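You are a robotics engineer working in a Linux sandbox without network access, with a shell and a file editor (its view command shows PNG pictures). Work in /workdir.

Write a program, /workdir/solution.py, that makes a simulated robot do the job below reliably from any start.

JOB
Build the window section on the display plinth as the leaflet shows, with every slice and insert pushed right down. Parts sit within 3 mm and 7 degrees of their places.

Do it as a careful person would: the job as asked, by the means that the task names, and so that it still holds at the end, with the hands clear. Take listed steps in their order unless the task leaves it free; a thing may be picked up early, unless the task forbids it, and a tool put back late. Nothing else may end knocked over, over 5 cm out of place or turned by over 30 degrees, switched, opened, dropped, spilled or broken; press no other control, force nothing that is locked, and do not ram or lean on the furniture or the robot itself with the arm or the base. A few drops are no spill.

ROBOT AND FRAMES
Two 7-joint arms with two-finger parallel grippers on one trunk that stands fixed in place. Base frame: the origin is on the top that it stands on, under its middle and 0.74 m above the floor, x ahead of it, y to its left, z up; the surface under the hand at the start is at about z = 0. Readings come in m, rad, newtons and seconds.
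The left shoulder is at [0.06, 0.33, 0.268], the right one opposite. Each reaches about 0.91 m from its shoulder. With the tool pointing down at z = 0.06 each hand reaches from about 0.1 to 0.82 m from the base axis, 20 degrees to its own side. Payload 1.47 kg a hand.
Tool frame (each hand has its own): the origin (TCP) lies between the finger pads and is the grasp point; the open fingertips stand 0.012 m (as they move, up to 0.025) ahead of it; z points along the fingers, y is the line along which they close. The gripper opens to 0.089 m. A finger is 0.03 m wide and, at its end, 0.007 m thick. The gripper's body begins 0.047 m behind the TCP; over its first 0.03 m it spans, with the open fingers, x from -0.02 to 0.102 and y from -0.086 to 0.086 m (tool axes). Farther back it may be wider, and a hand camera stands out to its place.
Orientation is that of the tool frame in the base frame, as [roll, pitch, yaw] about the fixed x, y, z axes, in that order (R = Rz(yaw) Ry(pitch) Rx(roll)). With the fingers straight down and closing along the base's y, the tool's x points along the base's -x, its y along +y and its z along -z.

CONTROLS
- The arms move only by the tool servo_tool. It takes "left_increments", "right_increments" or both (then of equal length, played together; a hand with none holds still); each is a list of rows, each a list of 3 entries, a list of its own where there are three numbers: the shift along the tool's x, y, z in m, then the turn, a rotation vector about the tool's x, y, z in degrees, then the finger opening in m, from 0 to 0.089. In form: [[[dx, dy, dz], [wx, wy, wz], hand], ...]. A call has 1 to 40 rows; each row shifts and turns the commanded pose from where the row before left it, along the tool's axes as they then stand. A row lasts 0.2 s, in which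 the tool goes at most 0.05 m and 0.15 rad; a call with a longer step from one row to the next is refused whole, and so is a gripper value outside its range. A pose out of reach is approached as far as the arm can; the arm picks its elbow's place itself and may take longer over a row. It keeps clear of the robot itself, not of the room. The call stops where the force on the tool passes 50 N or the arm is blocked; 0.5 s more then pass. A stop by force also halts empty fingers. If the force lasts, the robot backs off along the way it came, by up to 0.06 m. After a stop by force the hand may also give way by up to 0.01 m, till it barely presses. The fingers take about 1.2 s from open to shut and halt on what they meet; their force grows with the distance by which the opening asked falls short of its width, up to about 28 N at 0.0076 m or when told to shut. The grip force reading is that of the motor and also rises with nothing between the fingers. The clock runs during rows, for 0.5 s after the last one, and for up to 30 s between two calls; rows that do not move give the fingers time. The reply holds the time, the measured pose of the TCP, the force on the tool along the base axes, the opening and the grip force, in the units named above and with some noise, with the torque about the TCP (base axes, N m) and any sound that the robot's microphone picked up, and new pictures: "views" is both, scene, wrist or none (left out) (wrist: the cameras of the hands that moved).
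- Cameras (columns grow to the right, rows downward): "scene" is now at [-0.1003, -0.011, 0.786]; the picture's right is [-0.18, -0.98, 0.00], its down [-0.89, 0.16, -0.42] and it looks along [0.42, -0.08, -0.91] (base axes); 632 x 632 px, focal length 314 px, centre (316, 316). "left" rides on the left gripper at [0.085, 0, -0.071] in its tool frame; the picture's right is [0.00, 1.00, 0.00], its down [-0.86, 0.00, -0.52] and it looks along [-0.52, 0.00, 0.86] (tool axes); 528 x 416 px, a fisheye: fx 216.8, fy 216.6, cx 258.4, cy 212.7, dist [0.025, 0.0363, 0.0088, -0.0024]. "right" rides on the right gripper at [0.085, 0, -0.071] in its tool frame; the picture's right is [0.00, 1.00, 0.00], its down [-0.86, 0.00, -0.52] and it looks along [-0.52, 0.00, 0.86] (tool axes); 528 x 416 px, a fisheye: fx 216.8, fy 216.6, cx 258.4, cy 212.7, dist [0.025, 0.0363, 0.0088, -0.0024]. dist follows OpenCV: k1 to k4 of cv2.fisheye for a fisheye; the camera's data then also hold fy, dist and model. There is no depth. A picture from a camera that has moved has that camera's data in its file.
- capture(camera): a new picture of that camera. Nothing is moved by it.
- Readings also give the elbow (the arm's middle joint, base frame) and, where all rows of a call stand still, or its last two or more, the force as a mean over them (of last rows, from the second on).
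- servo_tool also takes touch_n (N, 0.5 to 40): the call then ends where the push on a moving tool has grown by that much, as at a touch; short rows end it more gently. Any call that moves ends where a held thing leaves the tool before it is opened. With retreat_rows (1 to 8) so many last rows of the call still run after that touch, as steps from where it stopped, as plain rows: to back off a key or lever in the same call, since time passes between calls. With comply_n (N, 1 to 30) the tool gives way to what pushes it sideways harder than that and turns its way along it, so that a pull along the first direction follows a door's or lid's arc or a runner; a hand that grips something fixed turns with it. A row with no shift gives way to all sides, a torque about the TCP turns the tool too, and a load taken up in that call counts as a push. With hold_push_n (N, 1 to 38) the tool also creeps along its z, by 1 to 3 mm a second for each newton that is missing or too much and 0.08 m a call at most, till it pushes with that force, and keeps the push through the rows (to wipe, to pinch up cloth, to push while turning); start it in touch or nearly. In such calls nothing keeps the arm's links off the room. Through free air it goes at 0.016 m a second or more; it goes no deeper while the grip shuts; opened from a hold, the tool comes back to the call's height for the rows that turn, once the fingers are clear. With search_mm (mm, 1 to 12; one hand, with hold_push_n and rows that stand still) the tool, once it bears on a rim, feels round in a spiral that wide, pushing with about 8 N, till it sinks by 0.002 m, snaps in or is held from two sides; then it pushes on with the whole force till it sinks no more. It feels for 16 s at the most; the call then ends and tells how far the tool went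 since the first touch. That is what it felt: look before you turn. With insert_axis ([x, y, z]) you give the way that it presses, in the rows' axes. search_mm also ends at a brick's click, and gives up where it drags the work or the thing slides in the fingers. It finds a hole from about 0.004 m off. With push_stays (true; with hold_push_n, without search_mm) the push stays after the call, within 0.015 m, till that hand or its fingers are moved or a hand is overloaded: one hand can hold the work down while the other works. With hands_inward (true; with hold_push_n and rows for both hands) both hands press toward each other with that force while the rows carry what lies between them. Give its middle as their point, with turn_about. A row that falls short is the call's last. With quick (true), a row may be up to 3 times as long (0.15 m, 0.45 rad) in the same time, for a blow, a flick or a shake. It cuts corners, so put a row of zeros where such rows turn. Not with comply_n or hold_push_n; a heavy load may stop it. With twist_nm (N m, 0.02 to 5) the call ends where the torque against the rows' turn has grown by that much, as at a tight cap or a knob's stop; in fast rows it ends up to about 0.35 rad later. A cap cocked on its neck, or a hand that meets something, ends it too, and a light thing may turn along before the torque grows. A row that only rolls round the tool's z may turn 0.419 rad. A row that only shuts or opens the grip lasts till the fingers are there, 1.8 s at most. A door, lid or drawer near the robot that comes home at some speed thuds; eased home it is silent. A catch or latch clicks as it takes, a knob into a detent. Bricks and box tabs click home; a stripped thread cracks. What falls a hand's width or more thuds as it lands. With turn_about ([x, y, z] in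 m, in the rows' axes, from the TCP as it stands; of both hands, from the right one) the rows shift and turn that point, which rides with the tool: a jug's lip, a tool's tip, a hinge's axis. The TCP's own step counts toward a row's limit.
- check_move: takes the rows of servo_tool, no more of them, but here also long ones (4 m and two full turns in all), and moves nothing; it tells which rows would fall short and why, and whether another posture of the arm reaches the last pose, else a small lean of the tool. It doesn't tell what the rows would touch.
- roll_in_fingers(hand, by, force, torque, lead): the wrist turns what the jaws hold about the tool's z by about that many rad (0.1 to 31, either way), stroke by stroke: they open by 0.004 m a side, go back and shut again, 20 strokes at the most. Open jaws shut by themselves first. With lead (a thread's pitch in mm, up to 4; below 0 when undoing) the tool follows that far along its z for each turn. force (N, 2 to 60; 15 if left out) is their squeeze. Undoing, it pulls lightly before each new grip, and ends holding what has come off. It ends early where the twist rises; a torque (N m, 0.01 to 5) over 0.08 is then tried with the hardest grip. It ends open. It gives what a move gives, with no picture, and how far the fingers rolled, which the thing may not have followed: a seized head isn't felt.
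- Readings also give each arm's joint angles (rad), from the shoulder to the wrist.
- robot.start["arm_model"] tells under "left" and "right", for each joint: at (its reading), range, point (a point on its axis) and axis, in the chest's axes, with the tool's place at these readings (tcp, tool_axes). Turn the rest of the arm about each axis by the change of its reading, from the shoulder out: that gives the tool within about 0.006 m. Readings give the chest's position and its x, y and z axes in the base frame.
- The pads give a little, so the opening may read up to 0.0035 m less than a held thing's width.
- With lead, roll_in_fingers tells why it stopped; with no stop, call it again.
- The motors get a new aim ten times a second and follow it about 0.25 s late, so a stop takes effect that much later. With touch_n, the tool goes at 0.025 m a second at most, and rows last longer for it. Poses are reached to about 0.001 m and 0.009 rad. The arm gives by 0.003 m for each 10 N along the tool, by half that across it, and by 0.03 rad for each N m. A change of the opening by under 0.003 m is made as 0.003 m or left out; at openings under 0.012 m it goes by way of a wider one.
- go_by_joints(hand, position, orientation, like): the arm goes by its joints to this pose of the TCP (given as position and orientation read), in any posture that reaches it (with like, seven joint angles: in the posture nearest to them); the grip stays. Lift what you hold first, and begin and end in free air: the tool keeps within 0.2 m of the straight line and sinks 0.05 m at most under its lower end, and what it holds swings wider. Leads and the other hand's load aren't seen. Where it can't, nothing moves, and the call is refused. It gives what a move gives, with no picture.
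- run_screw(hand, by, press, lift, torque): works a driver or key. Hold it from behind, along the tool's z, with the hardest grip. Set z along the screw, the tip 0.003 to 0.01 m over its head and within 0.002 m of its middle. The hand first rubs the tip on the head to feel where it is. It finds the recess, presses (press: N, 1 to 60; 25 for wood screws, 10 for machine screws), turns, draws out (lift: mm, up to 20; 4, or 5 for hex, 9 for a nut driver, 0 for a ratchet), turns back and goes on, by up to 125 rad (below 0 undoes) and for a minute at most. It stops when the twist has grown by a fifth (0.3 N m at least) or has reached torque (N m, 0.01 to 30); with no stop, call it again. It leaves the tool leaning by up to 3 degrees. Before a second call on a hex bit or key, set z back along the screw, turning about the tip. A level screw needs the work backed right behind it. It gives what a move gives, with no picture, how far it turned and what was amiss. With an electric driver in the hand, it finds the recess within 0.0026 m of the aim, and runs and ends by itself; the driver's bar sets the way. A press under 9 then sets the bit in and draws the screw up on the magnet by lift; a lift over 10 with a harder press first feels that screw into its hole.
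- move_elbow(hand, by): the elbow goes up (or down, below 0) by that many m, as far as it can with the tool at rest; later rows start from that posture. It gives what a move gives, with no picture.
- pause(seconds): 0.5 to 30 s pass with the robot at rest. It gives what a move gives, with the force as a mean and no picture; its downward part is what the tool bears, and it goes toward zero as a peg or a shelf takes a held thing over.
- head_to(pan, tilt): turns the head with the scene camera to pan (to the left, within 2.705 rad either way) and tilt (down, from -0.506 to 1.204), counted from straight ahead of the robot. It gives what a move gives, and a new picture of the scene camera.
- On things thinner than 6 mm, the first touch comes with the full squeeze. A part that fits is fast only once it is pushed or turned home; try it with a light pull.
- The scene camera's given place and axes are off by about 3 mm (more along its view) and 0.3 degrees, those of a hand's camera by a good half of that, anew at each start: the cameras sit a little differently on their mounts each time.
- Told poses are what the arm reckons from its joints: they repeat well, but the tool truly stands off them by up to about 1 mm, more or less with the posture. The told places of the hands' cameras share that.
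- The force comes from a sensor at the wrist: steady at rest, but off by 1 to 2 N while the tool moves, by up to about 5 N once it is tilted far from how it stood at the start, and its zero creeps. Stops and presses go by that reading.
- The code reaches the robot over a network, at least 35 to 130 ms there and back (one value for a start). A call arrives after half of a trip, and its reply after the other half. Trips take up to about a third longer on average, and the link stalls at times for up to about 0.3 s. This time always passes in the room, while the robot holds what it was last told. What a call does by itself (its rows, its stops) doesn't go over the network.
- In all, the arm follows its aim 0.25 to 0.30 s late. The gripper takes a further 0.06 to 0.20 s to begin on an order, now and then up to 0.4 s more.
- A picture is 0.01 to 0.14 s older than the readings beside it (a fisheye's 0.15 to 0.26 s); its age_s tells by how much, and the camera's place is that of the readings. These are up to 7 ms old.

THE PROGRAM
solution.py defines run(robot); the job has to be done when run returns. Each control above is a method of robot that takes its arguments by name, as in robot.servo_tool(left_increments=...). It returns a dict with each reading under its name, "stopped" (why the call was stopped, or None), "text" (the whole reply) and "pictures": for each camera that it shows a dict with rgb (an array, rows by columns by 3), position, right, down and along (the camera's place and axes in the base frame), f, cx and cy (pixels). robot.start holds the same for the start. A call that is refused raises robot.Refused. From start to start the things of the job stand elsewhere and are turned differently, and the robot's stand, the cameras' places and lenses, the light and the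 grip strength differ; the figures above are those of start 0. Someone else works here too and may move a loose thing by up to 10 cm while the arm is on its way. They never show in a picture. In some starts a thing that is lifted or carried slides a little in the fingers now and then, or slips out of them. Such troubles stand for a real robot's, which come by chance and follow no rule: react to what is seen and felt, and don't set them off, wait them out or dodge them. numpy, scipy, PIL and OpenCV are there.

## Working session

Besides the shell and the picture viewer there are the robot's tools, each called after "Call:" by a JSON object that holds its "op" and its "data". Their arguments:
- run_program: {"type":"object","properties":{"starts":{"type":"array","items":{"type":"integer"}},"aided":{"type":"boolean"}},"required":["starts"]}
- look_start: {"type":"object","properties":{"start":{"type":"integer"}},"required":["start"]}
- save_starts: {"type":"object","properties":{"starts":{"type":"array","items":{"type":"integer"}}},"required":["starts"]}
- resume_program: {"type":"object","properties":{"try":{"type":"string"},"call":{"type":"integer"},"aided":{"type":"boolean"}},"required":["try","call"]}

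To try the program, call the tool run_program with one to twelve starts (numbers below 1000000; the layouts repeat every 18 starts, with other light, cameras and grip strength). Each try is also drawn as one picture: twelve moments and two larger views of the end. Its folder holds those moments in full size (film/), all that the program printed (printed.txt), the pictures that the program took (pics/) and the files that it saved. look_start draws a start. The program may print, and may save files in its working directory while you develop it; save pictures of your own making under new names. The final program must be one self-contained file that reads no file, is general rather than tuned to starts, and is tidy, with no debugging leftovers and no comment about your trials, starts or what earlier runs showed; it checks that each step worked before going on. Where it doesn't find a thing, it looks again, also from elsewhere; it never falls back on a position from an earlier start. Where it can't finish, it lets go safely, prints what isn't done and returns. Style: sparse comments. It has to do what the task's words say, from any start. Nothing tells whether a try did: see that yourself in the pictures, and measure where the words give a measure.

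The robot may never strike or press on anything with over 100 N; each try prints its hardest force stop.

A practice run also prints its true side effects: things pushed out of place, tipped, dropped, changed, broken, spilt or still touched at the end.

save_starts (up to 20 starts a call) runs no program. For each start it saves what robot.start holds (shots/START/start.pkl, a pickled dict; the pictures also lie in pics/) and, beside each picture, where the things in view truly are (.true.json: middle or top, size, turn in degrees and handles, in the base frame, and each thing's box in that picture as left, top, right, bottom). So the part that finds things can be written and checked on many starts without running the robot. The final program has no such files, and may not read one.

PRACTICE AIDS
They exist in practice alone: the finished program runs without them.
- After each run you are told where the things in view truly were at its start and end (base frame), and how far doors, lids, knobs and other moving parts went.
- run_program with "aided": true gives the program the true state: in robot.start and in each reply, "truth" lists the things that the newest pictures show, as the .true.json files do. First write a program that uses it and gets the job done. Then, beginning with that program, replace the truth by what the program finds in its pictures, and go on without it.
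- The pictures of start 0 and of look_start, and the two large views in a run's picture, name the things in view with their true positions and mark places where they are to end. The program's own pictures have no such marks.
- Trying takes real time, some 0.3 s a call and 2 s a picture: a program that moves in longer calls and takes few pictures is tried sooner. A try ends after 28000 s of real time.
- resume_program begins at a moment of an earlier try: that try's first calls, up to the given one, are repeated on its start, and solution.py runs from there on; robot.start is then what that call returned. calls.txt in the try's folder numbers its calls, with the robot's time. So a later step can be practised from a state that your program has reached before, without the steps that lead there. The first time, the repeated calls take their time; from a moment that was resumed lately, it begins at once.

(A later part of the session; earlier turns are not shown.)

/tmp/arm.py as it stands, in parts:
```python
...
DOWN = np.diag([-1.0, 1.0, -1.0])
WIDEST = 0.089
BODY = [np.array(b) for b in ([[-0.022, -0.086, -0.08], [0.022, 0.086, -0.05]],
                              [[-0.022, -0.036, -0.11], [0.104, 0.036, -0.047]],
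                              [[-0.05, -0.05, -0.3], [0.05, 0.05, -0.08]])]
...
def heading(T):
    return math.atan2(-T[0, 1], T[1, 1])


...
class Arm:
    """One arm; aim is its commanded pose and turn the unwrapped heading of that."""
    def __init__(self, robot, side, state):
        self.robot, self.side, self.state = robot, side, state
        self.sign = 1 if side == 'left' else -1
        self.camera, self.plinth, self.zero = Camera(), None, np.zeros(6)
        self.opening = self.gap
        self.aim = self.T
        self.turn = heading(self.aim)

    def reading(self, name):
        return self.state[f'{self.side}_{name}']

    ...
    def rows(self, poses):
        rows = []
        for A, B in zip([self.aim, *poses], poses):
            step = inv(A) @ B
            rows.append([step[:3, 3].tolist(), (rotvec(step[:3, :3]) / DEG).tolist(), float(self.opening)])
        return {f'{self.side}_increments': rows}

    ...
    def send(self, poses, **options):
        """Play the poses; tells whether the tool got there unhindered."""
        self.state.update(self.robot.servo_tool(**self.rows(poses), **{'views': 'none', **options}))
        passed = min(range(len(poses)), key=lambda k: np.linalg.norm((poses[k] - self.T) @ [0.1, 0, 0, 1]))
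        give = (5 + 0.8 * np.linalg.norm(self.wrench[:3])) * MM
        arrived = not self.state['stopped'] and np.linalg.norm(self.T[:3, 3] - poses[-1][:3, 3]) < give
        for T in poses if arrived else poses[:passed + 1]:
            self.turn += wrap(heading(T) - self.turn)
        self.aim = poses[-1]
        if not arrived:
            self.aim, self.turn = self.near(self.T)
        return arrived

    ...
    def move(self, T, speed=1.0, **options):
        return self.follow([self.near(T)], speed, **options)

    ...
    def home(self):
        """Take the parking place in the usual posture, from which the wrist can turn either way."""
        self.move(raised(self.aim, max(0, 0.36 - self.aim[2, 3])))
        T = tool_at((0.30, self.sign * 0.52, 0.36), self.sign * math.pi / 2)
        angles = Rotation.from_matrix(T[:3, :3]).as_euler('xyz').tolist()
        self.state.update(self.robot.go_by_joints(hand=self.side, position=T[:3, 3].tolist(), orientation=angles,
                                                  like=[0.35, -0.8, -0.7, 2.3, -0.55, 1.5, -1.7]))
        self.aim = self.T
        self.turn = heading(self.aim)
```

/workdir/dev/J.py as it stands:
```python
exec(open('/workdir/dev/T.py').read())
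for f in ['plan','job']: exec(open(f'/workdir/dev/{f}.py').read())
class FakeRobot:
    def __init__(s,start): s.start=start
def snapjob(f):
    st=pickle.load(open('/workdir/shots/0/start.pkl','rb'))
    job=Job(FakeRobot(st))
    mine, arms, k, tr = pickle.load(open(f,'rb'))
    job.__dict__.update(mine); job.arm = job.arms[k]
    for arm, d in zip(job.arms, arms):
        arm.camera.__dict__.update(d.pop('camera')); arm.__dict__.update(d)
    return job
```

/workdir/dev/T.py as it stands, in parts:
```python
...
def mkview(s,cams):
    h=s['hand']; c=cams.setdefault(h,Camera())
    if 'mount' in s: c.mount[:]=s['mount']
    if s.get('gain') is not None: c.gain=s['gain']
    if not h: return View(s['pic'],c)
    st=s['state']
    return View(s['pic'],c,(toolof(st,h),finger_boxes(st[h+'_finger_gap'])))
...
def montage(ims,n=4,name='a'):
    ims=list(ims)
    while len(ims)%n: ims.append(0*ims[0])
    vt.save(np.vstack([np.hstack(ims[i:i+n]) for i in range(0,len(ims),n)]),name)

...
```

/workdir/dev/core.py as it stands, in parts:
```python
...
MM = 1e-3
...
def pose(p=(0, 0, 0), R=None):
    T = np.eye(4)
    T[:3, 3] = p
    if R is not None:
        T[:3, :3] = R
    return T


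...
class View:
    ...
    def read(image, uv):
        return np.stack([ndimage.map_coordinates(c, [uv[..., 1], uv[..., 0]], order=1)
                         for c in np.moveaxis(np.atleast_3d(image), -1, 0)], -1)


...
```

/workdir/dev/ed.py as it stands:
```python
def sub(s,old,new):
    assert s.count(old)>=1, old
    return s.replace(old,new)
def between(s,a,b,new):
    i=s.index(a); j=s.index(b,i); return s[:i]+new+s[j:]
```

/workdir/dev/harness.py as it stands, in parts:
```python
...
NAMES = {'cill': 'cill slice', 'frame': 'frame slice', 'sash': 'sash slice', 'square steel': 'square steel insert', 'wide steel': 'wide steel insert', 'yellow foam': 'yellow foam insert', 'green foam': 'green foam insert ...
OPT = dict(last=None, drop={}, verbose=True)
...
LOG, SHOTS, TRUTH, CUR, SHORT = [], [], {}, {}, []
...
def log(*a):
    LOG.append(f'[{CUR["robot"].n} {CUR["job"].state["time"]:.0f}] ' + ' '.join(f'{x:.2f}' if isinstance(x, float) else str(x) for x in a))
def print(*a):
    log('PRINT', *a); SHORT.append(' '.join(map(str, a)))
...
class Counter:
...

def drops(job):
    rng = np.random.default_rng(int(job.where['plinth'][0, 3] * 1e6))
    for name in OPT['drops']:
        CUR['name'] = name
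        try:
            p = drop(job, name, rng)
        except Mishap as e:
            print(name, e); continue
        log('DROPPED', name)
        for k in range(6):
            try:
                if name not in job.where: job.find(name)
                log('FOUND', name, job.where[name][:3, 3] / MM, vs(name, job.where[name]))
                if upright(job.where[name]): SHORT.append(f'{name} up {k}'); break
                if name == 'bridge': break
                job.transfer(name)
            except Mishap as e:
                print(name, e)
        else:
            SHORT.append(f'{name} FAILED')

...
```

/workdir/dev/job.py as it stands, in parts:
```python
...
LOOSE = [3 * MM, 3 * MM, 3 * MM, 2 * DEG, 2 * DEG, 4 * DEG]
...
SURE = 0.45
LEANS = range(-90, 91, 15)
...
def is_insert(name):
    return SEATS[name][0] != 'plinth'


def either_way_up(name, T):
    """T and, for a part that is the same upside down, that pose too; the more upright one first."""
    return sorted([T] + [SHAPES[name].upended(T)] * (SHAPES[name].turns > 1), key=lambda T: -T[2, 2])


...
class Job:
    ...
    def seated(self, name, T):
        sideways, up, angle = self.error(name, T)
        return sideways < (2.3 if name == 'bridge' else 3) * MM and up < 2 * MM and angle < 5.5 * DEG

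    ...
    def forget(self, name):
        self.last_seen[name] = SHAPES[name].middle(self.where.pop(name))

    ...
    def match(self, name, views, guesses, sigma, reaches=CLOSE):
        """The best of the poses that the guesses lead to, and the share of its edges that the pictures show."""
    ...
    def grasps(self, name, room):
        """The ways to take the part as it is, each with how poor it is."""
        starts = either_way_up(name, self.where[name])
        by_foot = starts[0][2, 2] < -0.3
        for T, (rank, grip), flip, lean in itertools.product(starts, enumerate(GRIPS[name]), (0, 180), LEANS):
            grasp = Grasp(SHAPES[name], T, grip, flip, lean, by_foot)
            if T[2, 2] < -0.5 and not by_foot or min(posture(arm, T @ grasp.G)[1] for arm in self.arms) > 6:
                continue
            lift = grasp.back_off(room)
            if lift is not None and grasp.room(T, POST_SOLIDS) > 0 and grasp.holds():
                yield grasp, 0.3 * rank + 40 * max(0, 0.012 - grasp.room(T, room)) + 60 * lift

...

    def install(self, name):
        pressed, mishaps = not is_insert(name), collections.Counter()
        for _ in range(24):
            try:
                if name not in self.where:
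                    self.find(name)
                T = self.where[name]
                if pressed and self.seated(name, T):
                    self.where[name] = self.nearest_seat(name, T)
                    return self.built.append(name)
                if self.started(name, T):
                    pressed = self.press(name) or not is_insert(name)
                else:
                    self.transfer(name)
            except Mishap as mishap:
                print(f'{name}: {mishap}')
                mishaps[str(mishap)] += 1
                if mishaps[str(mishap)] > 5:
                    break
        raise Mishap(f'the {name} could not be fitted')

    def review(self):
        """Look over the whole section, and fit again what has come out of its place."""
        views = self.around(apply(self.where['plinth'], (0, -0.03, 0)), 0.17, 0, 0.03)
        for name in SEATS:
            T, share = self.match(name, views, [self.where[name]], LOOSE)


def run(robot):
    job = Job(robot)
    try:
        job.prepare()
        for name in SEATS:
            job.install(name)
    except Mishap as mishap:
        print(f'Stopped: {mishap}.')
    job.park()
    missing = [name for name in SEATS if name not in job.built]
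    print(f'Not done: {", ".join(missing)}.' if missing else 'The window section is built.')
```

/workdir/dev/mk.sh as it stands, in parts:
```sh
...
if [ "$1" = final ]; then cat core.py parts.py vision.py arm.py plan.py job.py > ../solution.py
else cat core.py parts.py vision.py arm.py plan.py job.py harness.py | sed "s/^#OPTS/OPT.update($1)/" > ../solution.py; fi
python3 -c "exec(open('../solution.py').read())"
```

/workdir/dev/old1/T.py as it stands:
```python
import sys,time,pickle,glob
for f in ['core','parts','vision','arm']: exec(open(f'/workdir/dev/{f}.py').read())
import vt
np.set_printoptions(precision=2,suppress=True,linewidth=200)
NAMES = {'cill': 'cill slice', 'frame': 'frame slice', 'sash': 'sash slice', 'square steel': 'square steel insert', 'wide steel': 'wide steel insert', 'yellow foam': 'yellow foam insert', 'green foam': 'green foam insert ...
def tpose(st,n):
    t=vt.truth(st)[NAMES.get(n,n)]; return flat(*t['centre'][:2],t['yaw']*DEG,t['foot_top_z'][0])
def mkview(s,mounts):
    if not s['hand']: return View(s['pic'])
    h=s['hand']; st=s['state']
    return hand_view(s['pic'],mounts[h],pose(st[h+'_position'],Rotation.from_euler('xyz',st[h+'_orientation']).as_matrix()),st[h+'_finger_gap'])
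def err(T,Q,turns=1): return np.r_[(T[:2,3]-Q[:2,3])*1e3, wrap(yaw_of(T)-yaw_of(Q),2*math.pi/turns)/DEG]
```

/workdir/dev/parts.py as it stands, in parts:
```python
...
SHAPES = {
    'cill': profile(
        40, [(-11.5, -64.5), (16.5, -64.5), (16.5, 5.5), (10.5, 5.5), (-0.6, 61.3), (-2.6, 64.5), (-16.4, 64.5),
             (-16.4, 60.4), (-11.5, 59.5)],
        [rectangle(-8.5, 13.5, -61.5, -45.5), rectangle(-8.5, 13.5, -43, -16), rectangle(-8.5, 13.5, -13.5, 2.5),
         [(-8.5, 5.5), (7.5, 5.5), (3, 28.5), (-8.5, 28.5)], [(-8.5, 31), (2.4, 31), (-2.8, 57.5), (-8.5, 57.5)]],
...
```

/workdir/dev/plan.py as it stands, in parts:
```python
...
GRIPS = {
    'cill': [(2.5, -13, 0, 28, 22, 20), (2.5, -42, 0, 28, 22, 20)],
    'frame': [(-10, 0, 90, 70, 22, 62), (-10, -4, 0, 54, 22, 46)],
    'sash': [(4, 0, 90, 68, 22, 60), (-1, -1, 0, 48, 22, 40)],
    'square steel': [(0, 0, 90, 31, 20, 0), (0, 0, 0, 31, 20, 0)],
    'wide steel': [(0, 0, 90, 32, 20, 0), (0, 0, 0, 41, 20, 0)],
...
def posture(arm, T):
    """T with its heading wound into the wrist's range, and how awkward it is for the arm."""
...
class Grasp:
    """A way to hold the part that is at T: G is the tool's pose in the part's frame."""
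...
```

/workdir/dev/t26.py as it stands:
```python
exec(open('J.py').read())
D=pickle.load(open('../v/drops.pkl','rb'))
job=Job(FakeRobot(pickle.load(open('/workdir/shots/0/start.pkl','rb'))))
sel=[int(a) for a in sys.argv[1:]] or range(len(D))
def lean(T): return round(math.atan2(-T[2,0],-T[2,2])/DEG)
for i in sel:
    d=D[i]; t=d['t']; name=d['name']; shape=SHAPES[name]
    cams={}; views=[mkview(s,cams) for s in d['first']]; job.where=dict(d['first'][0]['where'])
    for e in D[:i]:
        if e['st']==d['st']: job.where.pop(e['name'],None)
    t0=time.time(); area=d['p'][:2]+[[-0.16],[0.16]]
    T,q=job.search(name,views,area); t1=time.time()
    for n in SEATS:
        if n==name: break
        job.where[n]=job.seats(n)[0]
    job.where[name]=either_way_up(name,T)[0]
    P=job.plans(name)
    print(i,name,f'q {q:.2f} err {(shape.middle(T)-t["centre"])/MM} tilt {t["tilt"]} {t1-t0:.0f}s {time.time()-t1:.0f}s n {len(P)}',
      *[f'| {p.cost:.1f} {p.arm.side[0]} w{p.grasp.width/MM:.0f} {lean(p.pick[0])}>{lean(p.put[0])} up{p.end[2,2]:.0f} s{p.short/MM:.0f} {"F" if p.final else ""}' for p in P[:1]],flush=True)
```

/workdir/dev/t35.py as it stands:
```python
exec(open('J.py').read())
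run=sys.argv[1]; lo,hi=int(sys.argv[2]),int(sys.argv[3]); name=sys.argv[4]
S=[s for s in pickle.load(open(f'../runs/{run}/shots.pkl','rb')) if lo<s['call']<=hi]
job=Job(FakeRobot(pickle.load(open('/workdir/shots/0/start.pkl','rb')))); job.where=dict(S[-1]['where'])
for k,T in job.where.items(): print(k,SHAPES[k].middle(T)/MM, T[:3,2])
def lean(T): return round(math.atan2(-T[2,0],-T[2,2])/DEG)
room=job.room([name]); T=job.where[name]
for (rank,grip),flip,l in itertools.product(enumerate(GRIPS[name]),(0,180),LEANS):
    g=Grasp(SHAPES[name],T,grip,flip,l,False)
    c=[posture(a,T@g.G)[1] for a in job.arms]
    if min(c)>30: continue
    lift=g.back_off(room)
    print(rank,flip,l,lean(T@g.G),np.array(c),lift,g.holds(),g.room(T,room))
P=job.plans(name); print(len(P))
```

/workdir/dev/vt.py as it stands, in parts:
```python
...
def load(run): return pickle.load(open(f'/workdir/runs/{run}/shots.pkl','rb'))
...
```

View /workdir/v/a.png

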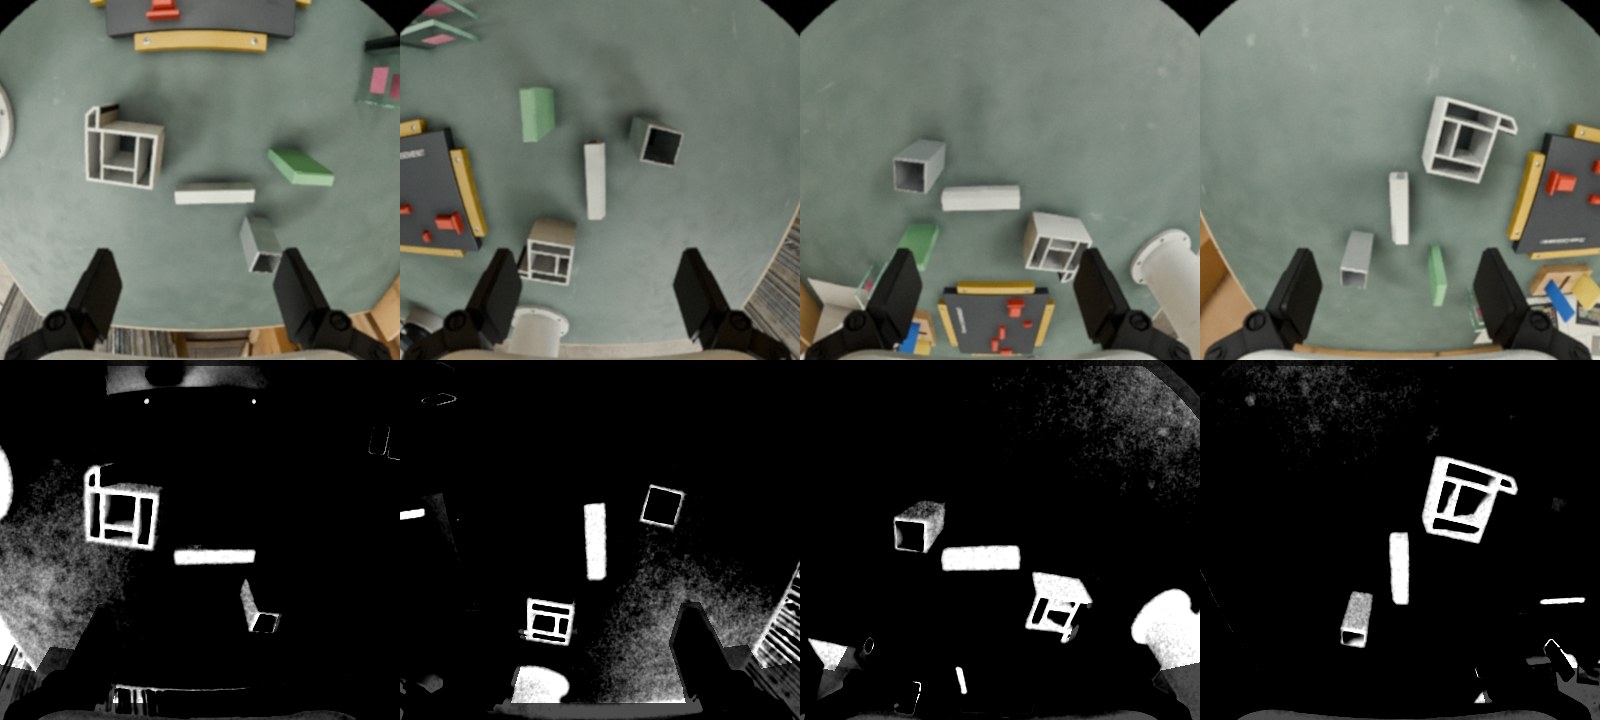

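```bash
cd /workdir/runs; grep -h "match review" 034_start*/log.txt | cut -c1-190; grep -h "inspect" 034_start[04]/log.txt | cut -c1-180
```

```text
[85 150]   match inspect cill 1 q 0.85 moved [-0.4  0.  -0.4 -0.2  0.4 -0. ] err [-1.1  1.3 -0.3] yaw 0.3 tilt 1/0
[114 196]   match inspect frame 1 q 0.91 moved [ 0.1  0.2 -0.1  0.   0.  -0.1] err [ 0.1 -0.  -0. ] yaw -0.4 tilt 0/0
[147 242]   match inspect sash 1 q 0.91 moved [ 0.3  0.2 -0.8  0.5  0.  -0.1] err [-1.6  0.6  0.1] yaw 0.0 tilt 0/0
[150 246]   match inspect sash 2 q 0.82 moved [ 0.8  0.6 -0.2  0.8 -0.2 -0.3] err [-1.1  0.8  0.7] yaw -0.2 tilt 1/0
[177 286]   match inspect sash 1 q 0.94 moved [-0.3 -0.1  0.2  0.1  0.  -0. ] err [ 0.2 -0.4  0.3] yaw -0.0 tilt 0/0
[210 330]   match inspect square steel 1 q 0.74 moved [ 0.7  0.9 -0.1 -0.3  0.4  0.6] err [-0.  -0.9 -0.6] yaw 0.6 tilt 0/0
[237 368]   match inspect square steel 1 q 0.73 moved [ 0.5  0.7 -0.5 -0.4  0.3 -0.3] err [-0.3 -0.1 -0. ] yaw -0.3 tilt 0/0
[275 421]   match inspect wide steel 1 q 0.78 moved [ 0.7 -0.2  0.1 -0.1  0.3  0.1] err [-1.4  0.9 -0.5] yaw 0.1 tilt 0/0
[304 461]   match inspect wide steel 1 q 0.79 moved [ 0.1  0.  -0.1 -0.2  0.  -0.2] err [-1.5  1.4 -0.1] yaw -0.2 tilt 0/1
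[347 520]   match inspect yellow foam 1 q 0.59 moved [-0.1 -1.   0.1  0.7 -0.  -0.6] err [-0.7  0.3  0.2] yaw -0.5 tilt 1/0
[350 524]   match inspect yellow foam 2 q 0.66 moved [-0.3 -1.2 -0.1  0.8 -0.2  0.2] err [-0.4  0.   0. ] yaw 0.2 tilt 1/0
[373 554]   match inspect yellow foam 1 q 0.73 moved [ 0.4 -0.2 -0.   0.1  0.2  0.4] err [-1.  -0.5 -0. ] yaw 0.3 tilt 0/1
[376 558]   match inspect yellow foam 2 q 0.70 moved [ 0.3 -0.3  0.1  0.2  0.1  0.2] err [-0.8 -0.6  0.1] yaw 0.2 tilt 0/1
[417 613]   match inspect green foam 1 q 0.70 moved [ 0.1  0.1 -0.  -0.2  0.  -0.1] err [-0.5 -0.1 -0.2] yaw -0.2 tilt 0/0
[420 617]   match inspect green foam 2 q 0.76 moved [-0.1  0.2  0.1 -0.2  0.1 -0. ] err [-0.5  0.  -0. ] yaw -0.0 tilt 0/0
[445 650]   match inspect green foam 1 q 0.55 moved [-0.5  0.1 -0.  -0.1 -0.3  0.2] err [-0.6 -0.4 -0. ] yaw 0.1 tilt 0/0
[448 653]   match inspect green foam 2 q 0.57 moved [-0.4  0.3  0.  -0.2 -0.3 -0.2] err [-0.4 -0.4  0. ] yaw -0.2 tilt 0/0
[476 692]   match inspect glazing 1 q 0.83 moved [ 0.   0.  -0.9 -0.2  0.1  0.1] err [ 0.1 -0.8 -0.3] yaw -0.1 tilt 0/0
[504 730]   match inspect bridge 1 q 0.72 moved [ 0.2  2.1 -2.1 -1.3 -0.2 -0.7] err [ 3.8 -0.1  6.3] yaw -0.6 tilt 1/0
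[507 734]   match inspect bridge 2 q 0.76 moved [-0.8  0.3 -7.6  0.8  0.4 -1.1] err [0.3 0.3 0.9] yaw -1.0 tilt 1/0
[552 800]   match inspect bead 1 q 0.82 moved [ 0.3  2.5 -9.2  0.5 -0.3  3.6] err [-0.2 -0.3  0.9] yaw 0.7 tilt 0/0
[85 151]   match inspect cill 1 q 0.88 moved [ 0.4  0.   0.3 -0.   0.1 -0. ] err [ 1.2 -1.6  0.7] yaw -0.2 tilt 0/0
[136 232]   match inspect frame 1 q 0.90 moved [ 0.3 -0.1 -0.2 -0.  -0.1  0.1] err [-0.   0.4 -0.4] yaw -0.0 tilt 0/0
[188 302]   match inspect sash 1 q 0.92 moved [ 0.5  0.4 -0.5 -0.1 -0.  -0.1] err [ 0.9 -0.7 -0.1] yaw 0.1 tilt 0/0
[225 353]   match inspect square steel 1 q 0.77 moved [ 0.2  0.8 -0.2 -0.4  0.1  0. ] err [0.1 0.1 0.5] yaw 0.0 tilt 0/0
[246 383]   match inspect square steel 1 q 0.71 moved [ 0.5  0.5 -0.5 -0.2  0.2  0.1] err [ 0.1 -0.3 -0.5] yaw 0.1 tilt 0/0
[282 433]   match inspect wide steel 1 q 0.77 moved [-1.5 -0.9 -0.   0.3 -1.2  0.7] err [ 0.1 -1.3 -0.4] yaw 0.7 tilt 1/1
[314 480]   match inspect wide steel 1 q 0.74 moved [-0.9 -0.2 -0.5 -0.  -0.5  0.1] err [ 0.5 -0.3 -0.5] yaw 0.1 tilt 0/0
[355 539]   match inspect yellow foam 1 q 0.51 moved [ 0.8  0.1 -0.4  0.1  0.4 -0.1] err [-0.5 -0.9  0.5] yaw -0.1 tilt 0/0
[358 543]   match inspect yellow foam 2 q 0.58 moved [ 1.2 -0.  -0.6  0.2  0.4  0.2] err [-0.3 -0.5  0.3] yaw 0.2 tilt 1/0
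[379 570]   match inspect yellow foam 1 q 0.62 moved [ 0.5 -0.5 -0.1  0.3  0.2  0.1] err [-0.1 -0.3 -0.1] yaw 1.1 tilt 0/1
[382 575]   match inspect yellow foam 2 q 0.74 moved [ 0.4 -0.7  0.1  0.4  0.2 -0.3] err [ 0.1 -0.3  0.1] yaw 0.8 tilt 0/1
[422 630]   match inspect green foam 1 q 0.58 moved [ 0.1  0.5  0.  -0.5  0.1 -0.1] err [-0.4 -0.2 -0.3] yaw -0.1 tilt 1/0
[425 634]   match inspect green foam 2 q 0.71 moved [ 0.3  0.6 -0.1 -0.5  0.2 -0. ] err [-0.3 -0.4 -0.5] yaw 0.0 tilt 1/0
[449 666]   match inspect green foam 1 q 0.31 moved [-0.2  0.6 -0.2 -0.4 -0.2 -0.1] err [-0.4  0.4 -0.2] yaw -0.1 tilt 0/1
[452 670]   match inspect green foam 2 q 0.69 moved [-0.2  1.1 -0.1 -0.7 -0.1 -0.2] err [ 0.3  0.3 -0.1] yaw -0.1 tilt 1/1
[480 709]   match inspect glazing 1 q 0.75 moved [ 0.2  0.  -0.1  0.1  0.2  0.2] err [ 0.1 -0.  -0.6] yaw 0.0 tilt 0/0
[505 746]   match inspect bridge 1 q 0.77 moved [ 0.3 -0.1 -8.3  0.  -0.1 -3.3] err [-0.2 -0.5  0.2] yaw -3.6 tilt 0/0
[508 750]   match inspect bridge 2 q 0.70 moved [ 0.4 -1.4 -7.5 -1.  -0.2 -3.2] err [-0.6 -0.5  1. ] yaw -3.5 tilt 1/0
[534 788]   match inspect bead 1 q 0.80 moved [ -1.4   1.6 -10.5   0.5   0.5   0.1] err [0.7 0.2 0.5] yaw 0.1 tilt 0/0
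```

```bash
cd /workdir/dev; cat > e3.py <<'EOF'
from ed import *
s=open('job.py').read()
s=between(s,"        starts = either_way_up(name, self.where[name])\n","            lift = grasp.back_off","""        starts = either_way_up(name, self.where[name])
        holds = [(starts[0], False), (starts[-1], len(starts) == 1)]
        for (T, by_foot), (rank, grip), flip, lean in itertools.product(holds, enumerate(GRIPS[name]), (0, 180), LEANS):
            grasp = Grasp(SHAPES[name], T, grip, flip, lean, by_foot)
            if min(posture(arm, T @ grasp.G)[1] for arm in self.arms) > 6:
                continue
""")
s=sub(s,"""    def install(self, name):
        pressed, mishaps = not is_insert(name), collections.Counter()
""","""    def install(self, name, pressed):
        mishaps = collections.Counter()
""")
s=sub(s,"""            T, share = self.match(name, views, [self.where[name]], LOOSE)

""","""            T, share = self.match(name, views, [self.where[name]], LOOSE)
            if share < 0.3 or share > SURE and not self.seated(name, T):
                self.built.remove(name)
                self.forget(name)
                self.install(name, pressed=True)

""")
s=sub(s,"""            job.install(name)
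    except""","""            job.install(name, pressed=not is_insert(name))
        job.review()
    except""")
open('job.py','w').write(s)

s=open('arm.py').read()
s=sub(s,"""        self.state.update(self.robot.servo_tool(**self.rows(poses), **{'views': 'none', **options}))
""","""        try:
            self.state.update(self.robot.servo_tool(**self.rows(poses), **{'views': 'none', **options}))
        except self.robot.Refused:
            return False
""")
s=between(s,"        self.state.update(self.robot.go_by_joints","        self.aim = self.T\n        self.turn = heading(self.aim)\n\n\n# " if 0 else "        self.aim = self.T\n        self.turn = heading(self.aim)\n","""        for _ in range(2):
            try:
                self.state.update(self.robot.go_by_joints(hand=self.side, position=T[:3, 3].tolist(),
                                                          orientation=angles, like=USUAL_JOINTS))
                break
            except self.robot.Refused:
                self.move(pose(T[:3, 3], self.aim[:3, :3]))
""")
s=sub(s,"WIDEST = 0.089\n","WIDEST = 0.089\nUSUAL_JOINTS = [0.35, -0.8, -0.7, 2.3, -0.55, 1.5, -1.7]\n")
open('arm.py','w').write(s)

s=open('harness.py').read()
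s=sub(s,"            job.install(name)\n","            job.install(name, pressed=not is_insert(name))\n")
s=sub(s,"def drops(job):","""_transfer = Job.transfer
def transfer(self, name):
    rng = CUR.setdefault('rng', np.random.default_rng(int(self.where['plinth'][0, 3] * 1e7)))
    CUR['rows'] = None
    if name not in CUR.setdefault('slipped', set()) and rng.random() < OPT.get('slips', {}).get(name, OPT.get('p', 0)):
        CUR['slipped'].add(name); CUR['rows'] = int(rng.integers(3, 26))
    try: return _transfer(self, name)
    finally: CUR['rows'] = None
Job.transfer = transfer
_send = Arm.send
def send(arm, poses, **o):
    if CUR.get('rows') is not None and CUR['job'].held is not None and len(poses) > 1:
        if CUR['rows'] <= len(poses):
            k, CUR['rows'] = max(1, CUR['rows']), None
            _send(arm, poses[:k], **o); arm.grip(arm.gap + 0.012)
            log('FORCED SLIP', CUR['name'], arm.T[:3, 3] / MM); SHORT.append('FORCED ' + CUR['name'])
            return False
        CUR['rows'] -= len(poses)
    return _send(arm, poses, **o)
Arm.send = send

def drops(job):""")
open('harness.py','w').write(s)
EOF
python3 e3.py; tail -32 arm.py; python3 t35.py 035_start3 180 192 bead | tail -1; python3 t26.py 0 3 6 9 12; sh mk.sh "p=0.4"
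```

```text
            yield self.T[2, 3] - goal[2, 3], force, torque

    def relax(self):
        """Take the load off by letting the aim come to where the tool is."""
        self.move(self.T, 0.1)

    def rise(self, by):
        T = raised(self.aim, by)
        any(self.move(T, 0.3) for _ in range(3))

    def grip(self, opening):
        self.opening = float(np.clip(opening, 0, WIDEST))
        self.send([self.aim])

    def look(self):
        self.send([self.aim], views='wrist')
        return View(self.state['pictures'][self.side], self.camera, (self.T, finger_boxes(self.gap)))

    def home(self):
        """Take the parking place in the usual posture, from which the wrist can turn either way."""
        self.move(raised(self.aim, max(0, 0.36 - self.aim[2, 3])))
        T = tool_at((0.30, self.sign * 0.52, 0.36), self.sign * math.pi / 2)
        angles = Rotation.from_matrix(T[:3, :3]).as_euler('xyz').tolist()
        for _ in range(2):
            try:
                self.state.update(self.robot.go_by_joints(hand=self.side, position=T[:3, 3].tolist(),
                                                          orientation=angles, like=USUAL_JOINTS))
                break
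            except self.robot.Refused:
                self.move(pose(T[:3, 3], self.aim[:3, :3]))
        self.aim = self.T
        self.turn = heading(self.aim)
53
0 bridge q 0.66 err [ 0.2 -0.2  0.3] tilt 103 2s 2s n 119 | 5.2 r w28 -30>45 up1 s17 F
3 bead q 0.83 err [ 0.1 -0.7  0. ] tilt 90 4s 1s n 135 | 12.2 r w20 0>0 up0 s0 
6 wide steel q 0.70 err [-1.4  0.2  0. ] tilt 90 3s 1s n 339 | 6.6 l w41 -45>45 up1 s0 
9 bead q 0.74 err [ 0.6 -0.7 -0. ] tilt 0 1s 1s n 392 | 0.1 r w20 0>0 up1 s11 F
12 wide steel q 0.76 err [-1.1 -0.1 -0.1] tilt 0 1s 1s n 520 | 0.0 l w32 0>0 up1 s0 F
```

Call:
{"op": "run_program", "data": {"starts": [45,46,49,52], "aided": true}}

```text
start 45: the program ran to its end; ended at 720 s after 402 calls; force stops 0; side effects: none; picture: runs/036_start45/film.png
truly, at the start (base frame, m): cill slice middle [0.442, 0.223, 0.02], turned -63.0 degrees; frame slice middle [0.339, -0.285, 0.025], turned 129.0 degrees; sash slice middle [0.232, 0.272, 0.03], turned 162.0 degrees; bead slice middle [0.283, -0.37, 0.045], turned -52.0 degrees; glazing slice middle [0.51, -0.254, 0.038], turned -45.0 degrees; square steel insert middle [0.46, -0.369, 0.037], turned 95.0 degrees; wide steel insert middle [0.575, 0.232, 0.042], turned -100.0 degrees; yellow foam insert middle [0.515, 0.022, 0.04], turned 0.0 degrees; green foam insert middle [0.515, -0.02, 0.045], turned 0.0 degrees; blue glazing bridge middle [0.515, -0.06, 0.052], turned -90.0 degrees; display plinth middle [0.36, -0.05, 0.016], turned -90.0 degrees; insert holder middle [0.515, -0.02, 0.011], turned -90.0 degrees; leaflet middle [0.684, -0.109, 0.133], turned -97.0 degrees
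truly, at the end (base frame, m): cill slice middle [0.368, 0.045, 0.038], turned -90.0 degrees; frame slice middle [0.376, -0.674, 0.025], turned 50.0 degrees; sash slice middle [0.232, 0.272, 0.03], turned 162.0 degrees; bead slice middle [0.283, -0.37, 0.045], turned -52.0 degrees; glazing slice middle [0.51, -0.254, 0.038], turned -45.0 degrees; square steel insert middle [0.46, -0.369, 0.037], turned 95.0 degrees; wide steel insert middle [0.575, 0.232, 0.042], turned -100.0 degrees; yellow foam insert middle [0.515, 0.022, 0.04], turned 0.0 degrees; green foam insert middle [0.515, -0.02, 0.045], turned 0.0 degrees; blue glazing bridge middle [0.515, -0.06, 0.052], turned -90.0 degrees
FORCED frame; frame: the lift was cut short; frame: the carry was cut short; frame: it is not to be seen; frame: it is not to be seen; frame: it is not to be seen; frame: it is not to be seen; frame: it is not to be seen; frame: it is not to be seen; Stopped: the frame could not be fitted | built 1 real 743

start 46: the program ran to its end; ended at 718 s after 388 calls; force stops 0; side effects: none; picture: runs/036_start46/film.png
truly, at the start (base frame, m): cill slice middle [0.333, 0.126, 0.02], turned -63.0 degrees; frame slice middle [0.408, -0.373, 0.025], turned 92.0 degrees; sash slice middle [0.247, 0.285, 0.03], turned 14.0 degrees; bead slice middle [0.378, -0.483, 0.045], turned -84.0 degrees; glazing slice middle [0.453, -0.245, 0.038], turned 28.0 degrees; square steel insert middle [0.295, -0.501, 0.037], turned 29.0 degrees; wide steel insert middle [0.472, 0.277, 0.042], turned -122.0 degrees; yellow foam insert middle [0.465, -0.028, 0.04], turned 0.0 degrees; green foam insert middle [0.465, -0.07, 0.045], turned 0.0 degrees; blue glazing bridge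 middle [0.465, -0.11, 0.052], turned -90.0 degrees; display plinth middle [0.31, -0.1, 0.016], turned -90.0 degrees; insert holder middle [0.465, -0.07, 0.011], turned -90.0 degrees; leaflet middle [0.64, -0.166, 0.133], turned -81.0 degrees
truly, at the end (base frame, m): cill slice middle [0.317, -0.005, 0.038], turned -90.0 degrees; frame slice middle [0.288, -0.06, 0.043], turned -90.0 degrees; sash slice middle [0.263, 0.215, 0.034], turned 29.0 degrees; bead slice middle [0.378, -0.483, 0.045], turned -84.0 degrees; glazing slice middle [0.453, -0.245, 0.038], turned 28.0 degrees; square steel insert middle [0.295, -0.501, 0.037], turned 29.0 degrees; wide steel insert middle [0.472, 0.277, 0.042], turned -122.0 degrees; yellow foam insert middle [0.465, -0.028, 0.04], turned 0.0 degrees; green foam insert middle [0.465, -0.07, 0.045], turned 0.0 degrees; blue glazing bridge middle [0.465, -0.11, 0.052], turned -90.0 degrees; display plinth middle [0.31, -0.1, 0.016], turned -90.0 degrees; insert holder middle [0.465, -0.07, 0.011], turned -90.0 degrees
FORCED cill; cill: the carry was cut short; FORCED frame; frame: the carry was cut short; FORCED sash; sash: the lift was cut short; sash: it is not to be seen; sash: no arm can take it; sash: no arm can take it; sash: no arm can take it; sash: no arm can take it; sash: no arm can take it; sash: no arm can take it; Stopped: the sash could not be fitted | built 2 real 728

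start 49: the program ran to its end; ended at 388 s after 219 calls; force stops 0; side effects: none; picture: runs/036_start49/film.png
truly, at the start (base frame, m): cill slice middle [0.461, 0.074, 0.02], turned 106.0 degrees; frame slice middle [0.235, -0.357, 0.025], turned -164.0 degrees; sash slice middle [0.198, 0.132, 0.03], turned 70.0 degrees; bead slice middle [0.45, -0.509, 0.045], turned -96.0 degrees; glazing slice middle [0.409, -0.352, 0.038], turned -134.0 degrees; square steel insert middle [0.493, -0.317, 0.037], turned 27.0 degrees; wide steel insert middle [0.482, 0.254, 0.042], turned -79.0 degrees; yellow foam insert middle [0.536, -0.159, 0.04], turned -15.0 degrees; green foam insert middle [0.525, -0.2, 0.045], turned -15.0 degrees; blue glazing bridge middle [0.515, -0.238, 0.052], turned -105.0 degrees; display plinth middle [0.36, -0.15, 0.016], turned -90.0 degrees; insert holder middle [0.525, -0.2, 0.011], turned -105.0 degrees; leaflet middle [0.707, -0.219, 0.133], turned -85.0 degrees
truly, at the end (base frame, m): cill slice middle [0.472, 0.039, 0.014], turned 73.0 degrees; frame slice middle [0.235, -0.357, 0.025], turned -164.0 degrees; sash slice middle [0.198, 0.132, 0.03], turned 70.0 degrees; bead slice middle [0.45, -0.509, 0.045], turned -96.0 degrees; glazing slice middle [0.409, -0.352, 0.038], turned -134.0 degrees; square steel insert middle [0.493, -0.317, 0.037], turned 27.0 degrees; wide steel insert middle [0.482, 0.254, 0.042], turned -79.0 degrees; yellow foam insert middle [0.536, -0.159, 0.04], turned -15.0 degrees; green foam insert middle [0.525, -0.2, 0.045], turned -15.0 degrees; blue glazing bridge middle [0.515, -0.238, 0.052], turned -105.0 degrees; display plinth middle [0.36, -0.15, 0.016], turned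 -90.0 degrees; insert holder middle [0.525, -0.2, 0.011], turned -105.0 degrees; leaflet middle [0.707, -0.219, 0.133], turned -85.0 degrees
FORCED cill; cill: the carry was cut short; cill: no arm can take it; cill: no arm can take it; cill: no arm can take it; cill: no arm can take it; cill: no arm can take it; cill: no arm can take it; Stopped: the cill could not be fitted | built 0 real 417

start 52: the program ran to its end; ended at 381 s after 215 calls; force stops 0; side effects: none; picture: runs/036_start52/film.png
truly, at the start (base frame, m): cill slice middle [0.43, 0.155, 0.02], turned -92.0 degrees; frame slice middle [0.193, -0.301, 0.025], turned 104.0 degrees; sash slice middle [0.345, 0.313, 0.03], turned -125.0 degrees; bead slice middle [0.417, -0.439, 0.045], turned -122.0 degrees; glazing slice middle [0.464, -0.302, 0.038], turned 125.0 degrees; square steel insert middle [0.483, -0.4, 0.037], turned 75.0 degrees; wide steel insert middle [0.488, 0.343, 0.042], turned -26.0 degrees; yellow foam insert middle [0.515, 0.022, 0.04], turned 0.0 degrees; green foam insert middle [0.515, -0.02, 0.045], turned 0.0 degrees; blue glazing bridge middle [0.515, -0.06, 0.052], turned -90.0 degrees; display plinth middle [0.36, -0.05, 0.016], turned -90.0 degrees; insert holder middle [0.515, -0.02, 0.011], turned -90.0 degrees; leaflet middle [0.668, 0.039, 0.133], turned -87.0 degrees
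truly, at the end (base frame, m): cill slice middle [0.419, 0.197, 0.014], turned 168.0 degrees; frame slice middle [0.193, -0.301, 0.025], turned 104.0 degrees; sash slice middle [0.345, 0.313, 0.03], turned -125.0 degrees; bead slice middle [0.417, -0.439, 0.045], turned -122.0 degrees; glazing slice middle [0.464, -0.302, 0.038], turned 125.0 degrees; square steel insert middle [0.483, -0.4, 0.037], turned 75.0 degrees; wide steel insert middle [0.488, 0.343, 0.042], turned -26.0 degrees; yellow foam insert middle [0.515, 0.022, 0.04], turned 0.0 degrees; green foam insert middle [0.515, -0.02, 0.045], turned 0.0 degrees; blue glazing bridge middle [0.515, -0.06, 0.052], turned -90.0 degrees; display plinth middle [0.36, -0.05, 0.016], turned -90.0 degrees; insert holder middle [0.515, -0.02, 0.011], turned -90.0 degrees; leaflet middle [0.668, 0.039, 0.133], turned -87.0 degrees
cill: the lift was cut short; cill: no arm can take it; cill: no arm can take it; cill: no arm can take it; cill: no arm can take it; cill: no arm can take it; cill: no arm can take it; Stopped: the cill could not be fitted | built 0 real 411
```

```bash
cd /workdir/runs; for r in 45 46 49 52; do echo == $r; grep -v "no go" 036_start$r/log.txt | sed -n '15,$p' | cut -c1-175 | awk '/PRINT/{n++} n<3' | tail -14; done
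```

```text
== 45
[97 173] FORCED SLIP frame [ 348.5 -290.4  153.8]
[98 175] PRINT frame: the lift was cut short
[110 195]   locate frame q 0.23 [ 394.9 -251.7    0. ] err [ 11.9   0.3 -12. ] yaw -90.3 tilt 0/90
[110 195]   locate frame q 0.18 [ 394.5 -251.3   18. ] err [11.5  0.7  6. ] yaw -89.5 tilt 0/90
[110 195]   search frame q 0.68 err [ 0.2 -0.6 -0.4] yaw -13.7 tilt 90/90
[122 219]   match find frame 8 q 0.55 moved [ 0.1  0.2  0.2  0.  -0.1  0.2] err [-0.  -0.5 -0.4] yaw 11.1 tilt 90/90
[124 219] --- frame right cost 7.1 w 0.07 lean 30->-60 yaw 5->-135 short 0 final False up 1
[132 246]   match take frame 2 q 0.78 moved [ 0.  -0.1 -0.6  0.1  0.2 -0.3] err [ 0.6 -0.6 -0.2] yaw -120.4 tilt 90/90
[138 256]   track frame slid [ 0.2 -0.3 -0.3 -0.1 -0.3  0. ] q 0.73 err [ 0.5  0.3 -0.1] yaw 31.0 tilt 90/90 gap 70.00
[139 256]    stop: stopped in row 25 (right hand): the held thing left the tool; the comm z 159.50
[140 264] PRINT frame: the carry was cut short
[152 284]   locate frame q 0.05 [ 482.  -358.2    0. ] err [106.  315.8   0. ] yaw -47.6 tilt 0/0
[152 284]   locate frame q 0.09 [ 479.4 -278.8   18. ] err [103.4 395.2  18. ] yaw -102.3 tilt 0/0
[152 284]   search frame q 0.11 err [-149.6  294.3   80.7] yaw -50.3 tilt 90/0
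== 46
[128 228]   locate frame q 0.90 [ 376.6 -311.5   -0.3] err [-0.4 -0.5 -0.3] yaw -0.3 tilt 0/0
[128 228]   search frame q 0.90 err [-0.4 -0.5 -0.3] yaw -0.3 tilt 0/0
[130 228] --- frame right cost 0.4 w 0.07 lean -0->0 yaw -148->-270 short 0 final True up 1
[132 237]   match take frame 1 q 0.88 moved [-0.3  0.1  0.1 -0.   0.   0.1] err [-0.8 -0.6 -0.2] yaw -0.2 tilt 0/0
[138 246]   track frame slid [ 0.7 -0.1 -0.2 -0.  -0.2 -0.1] q 0.90 err [-0.3 -1.   0.1] yaw -0.3 tilt 0/0 gap 69.90
[140 251]   track frame slid [ 0.6  0.7 -0.2  0.  -0.  -0.1] q 0.82 err [ 0.1 -0.1  0.5] yaw 0.4 tilt 1/0 gap 69.90
[142 254]   track frame slid [-0.  -0.1  0.4 -0.  -0.   0. ] q 0.81 err [-0.5  0.6 -0.4] yaw -0.0 tilt 0/0 gap 69.90
[142 254]   sight frame [-0.1 -0.1  0.   0.   0.  -0. ] q [0.77]
[149 264]    lever [0. 0.] limit 12
[150 264]   track frame slid [-0.1 -0.3 -0.2 -0.1 -0.2 -0.1] q 0.82 err [-0.1  0.6  0.1] yaw 0.2 tilt 0/0 gap 69.90
[154 269]   match inspect frame 1 q 0.87 moved [ 0.2 -0.1 -0.6  0.   0.2 -0. ] err [-0.2  0.3 -0.5] yaw 0.1 tilt 0/0
[158 276] --- sash left cost 0.2 w 0.068 lean 0->0 yaw 194->90 short 0 final True up 1
[160 283]   match take sash 1 q 0.87 moved [0.3 0.4 0.  0.  0.  0. ] err [-1.4  0.9  0.1] yaw -0.2 tilt 0/0
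[166 291] FORCED SLIP sash [249.6 286.6 113.9]
== 49
[63 87] --- cill left cost 0.3 w 0.028 lean -0->-0 yaw 16->180 short 0 final True up 1
[65 122]   match take cill 1 q 0.85 moved [-0.6  0.1 -0.1  0.   0.  -0.2] err [-0.4 -0.3  0.1] yaw -0.2 tilt 0/0
[72 132]   track cill slid [-0.3  0.4 -0.6 -0.2 -0.2  0.1] q 0.81 err [ 0.2 -0.2 -0.6] yaw -0.4 tilt 0/0 gap 28.10
[74 137] FORCED SLIP cill [413.5  11.8 170.9]
[75 138] PRINT cill: the carry was cut short
[87 157]   locate cill q 0.12 [468.4  39.7  -0. ] err [-3.6  0.7  6. ] yaw 82.8 tilt 0/90
[87 157]   locate cill q 0.11 [ 495.5 -143.8   18. ] err [  23.5 -182.8   24. ] yaw 91.5 tilt 0/90
[87 157]   search cill q 0.63 err [-0.2  0.3  0.1] yaw 2.7 tilt 90/90
[99 180]   match find cill 8 q 0.55 moved [ 0.3 -0.1 -0.1  0.1  0.4 -0.3] err [-0.2  0.5  0.5] yaw 11.3 tilt 89/90
[99 180] PRINT cill: no arm can take it
[111 198]   locate cill q 0.11 [ 595.2 -103.5   -0. ] err [ 123.2 -142.5    6. ] yaw -68.2 tilt 0/90
[111 198]   locate cill q 0.14 [ 604.  -102.6   18. ] err [ 132.  -141.6   24. ] yaw -79.4 tilt 0/90
[111 198]   search cill q 0.60 err [0.  0.5 0.3] yaw 13.2 tilt 89/90
[123 221]   match find cill 8 q 0.52 moved [ 0.8  0.4 -0.1  0.   0.7  0. ] err [-0.2  0.2  1.3] yaw 27.0 tilt 89/90
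== 52
[63 85] --- cill left cost 0.0 w 0.028 lean 0->0 yaw 178->180 short 0 final True up 1
[65 120]   match take cill 1 q 0.87 moved [-0.1 -0.5 -0.  -0.   0.   0. ] err [-0.9  0.4  0. ] yaw 0.3 tilt 0/0
[70 126]    stop: stopped in row 9 (left hand): the held thing left the tool; the comman z 170.60
[71 130] PRINT cill: the lift was cut short
[83 150]   locate cill q 0.15 [553.4  35.9  -0. ] err [ 134.4 -161.1    6. ] yaw 97.4 tilt 0/90
[83 150]   locate cill q 0.17 [551.3  -4.4  18. ] err [ 132.3 -201.4   24. ] yaw -165.3 tilt 0/90
[83 150]   search cill q 0.64 err [-1.5  0.   0.2] yaw 11.0 tilt 90/90
[95 173]   match find cill 8 q 0.58 moved [ 0.1 -0.1  0.2 -0.   0.6  0.1] err [-1.6  0.2  0.5] yaw 24.1 tilt 89/90
[95 173] PRINT cill: no arm can take it
[107 191]   locate cill q 0.10 [561.   67.5  -0. ] err [ 142.  -129.5    6. ] yaw 1.7 tilt 0/90
[107 191]   locate cill q 0.09 [376.2 320.8  18. ] err [-42.8 123.8  24. ] yaw -24.1 tilt 0/90
[107 191]   search cill q 0.64 err [-1.5  0.   0.4] yaw 18.8 tilt 89/90
[119 215]   match find cill 8 q 0.60 moved [ 0.3 -0.   0.2 -0.1 -0.4  0. ] err [-1.4  0.2  0.6] yaw 10.4 tilt 90/90
```

```bash
cd /workdir/dev; cat > t36.py <<'EOF'
exec(open('J.py').read())
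ims=[]
for run,name in [a.split(':') for a in sys.argv[1:]]:
    A=pickle.load(open(f'../runs/{run}/shots.pkl','rb'))
    S=[s for s in A if 'around' in s['tag'] and s['tag'].endswith(name)][-4:]
    print(run,[s['call'] for s in S],S[-1]['truth'][NAMES[name]])
    for s in S:
        v=mkview(s,{}); ims.append(np.clip(v.rgb,0,255).astype(np.uint8)[:340,60:460].copy())
    while len(ims)%4: ims.append(0*ims[0])
montage(ims)
EOF
python3 t36.py 036_start45:frame 036_start46:sash 036_start49:cill 036_start52:cill
```

```text
036_start45 [143, 146, 149, 152] {'name': 'frame slice', 'centre': [0.376, -0.674, 0.025], 'size': [0.074, 0.07, 0.05], 'yaw': 50.0, 'tilt': 0, 'foot_top_z': [0.0, 0.05]}
036_start46 [379, 382, 385, 388] {'name': 'sash slice', 'centre': [0.263, 0.215, 0.034], 'size': [0.086, 0.068, 0.06], 'yaw': 29.0, 'tilt': 90, 'foot_top_z': [0.0, 0.068]}
036_start49 [210, 213, 216, 219] {'name': 'cill slice', 'centre': [0.472, 0.039, 0.014], 'size': [0.033, 0.129, 0.04], 'yaw': 73.0, 'tilt': 90, 'foot_top_z': [-0.005, 0.033]}
036_start52 [206, 209, 212, 215] {'name': 'cill slice', 'centre': [0.419, 0.197, 0.014], 'size': [0.033, 0.129, 0.04], 'yaw': 168.0, 'tilt': 90, 'foot_top_z': [-0.005, 0.033]}
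```

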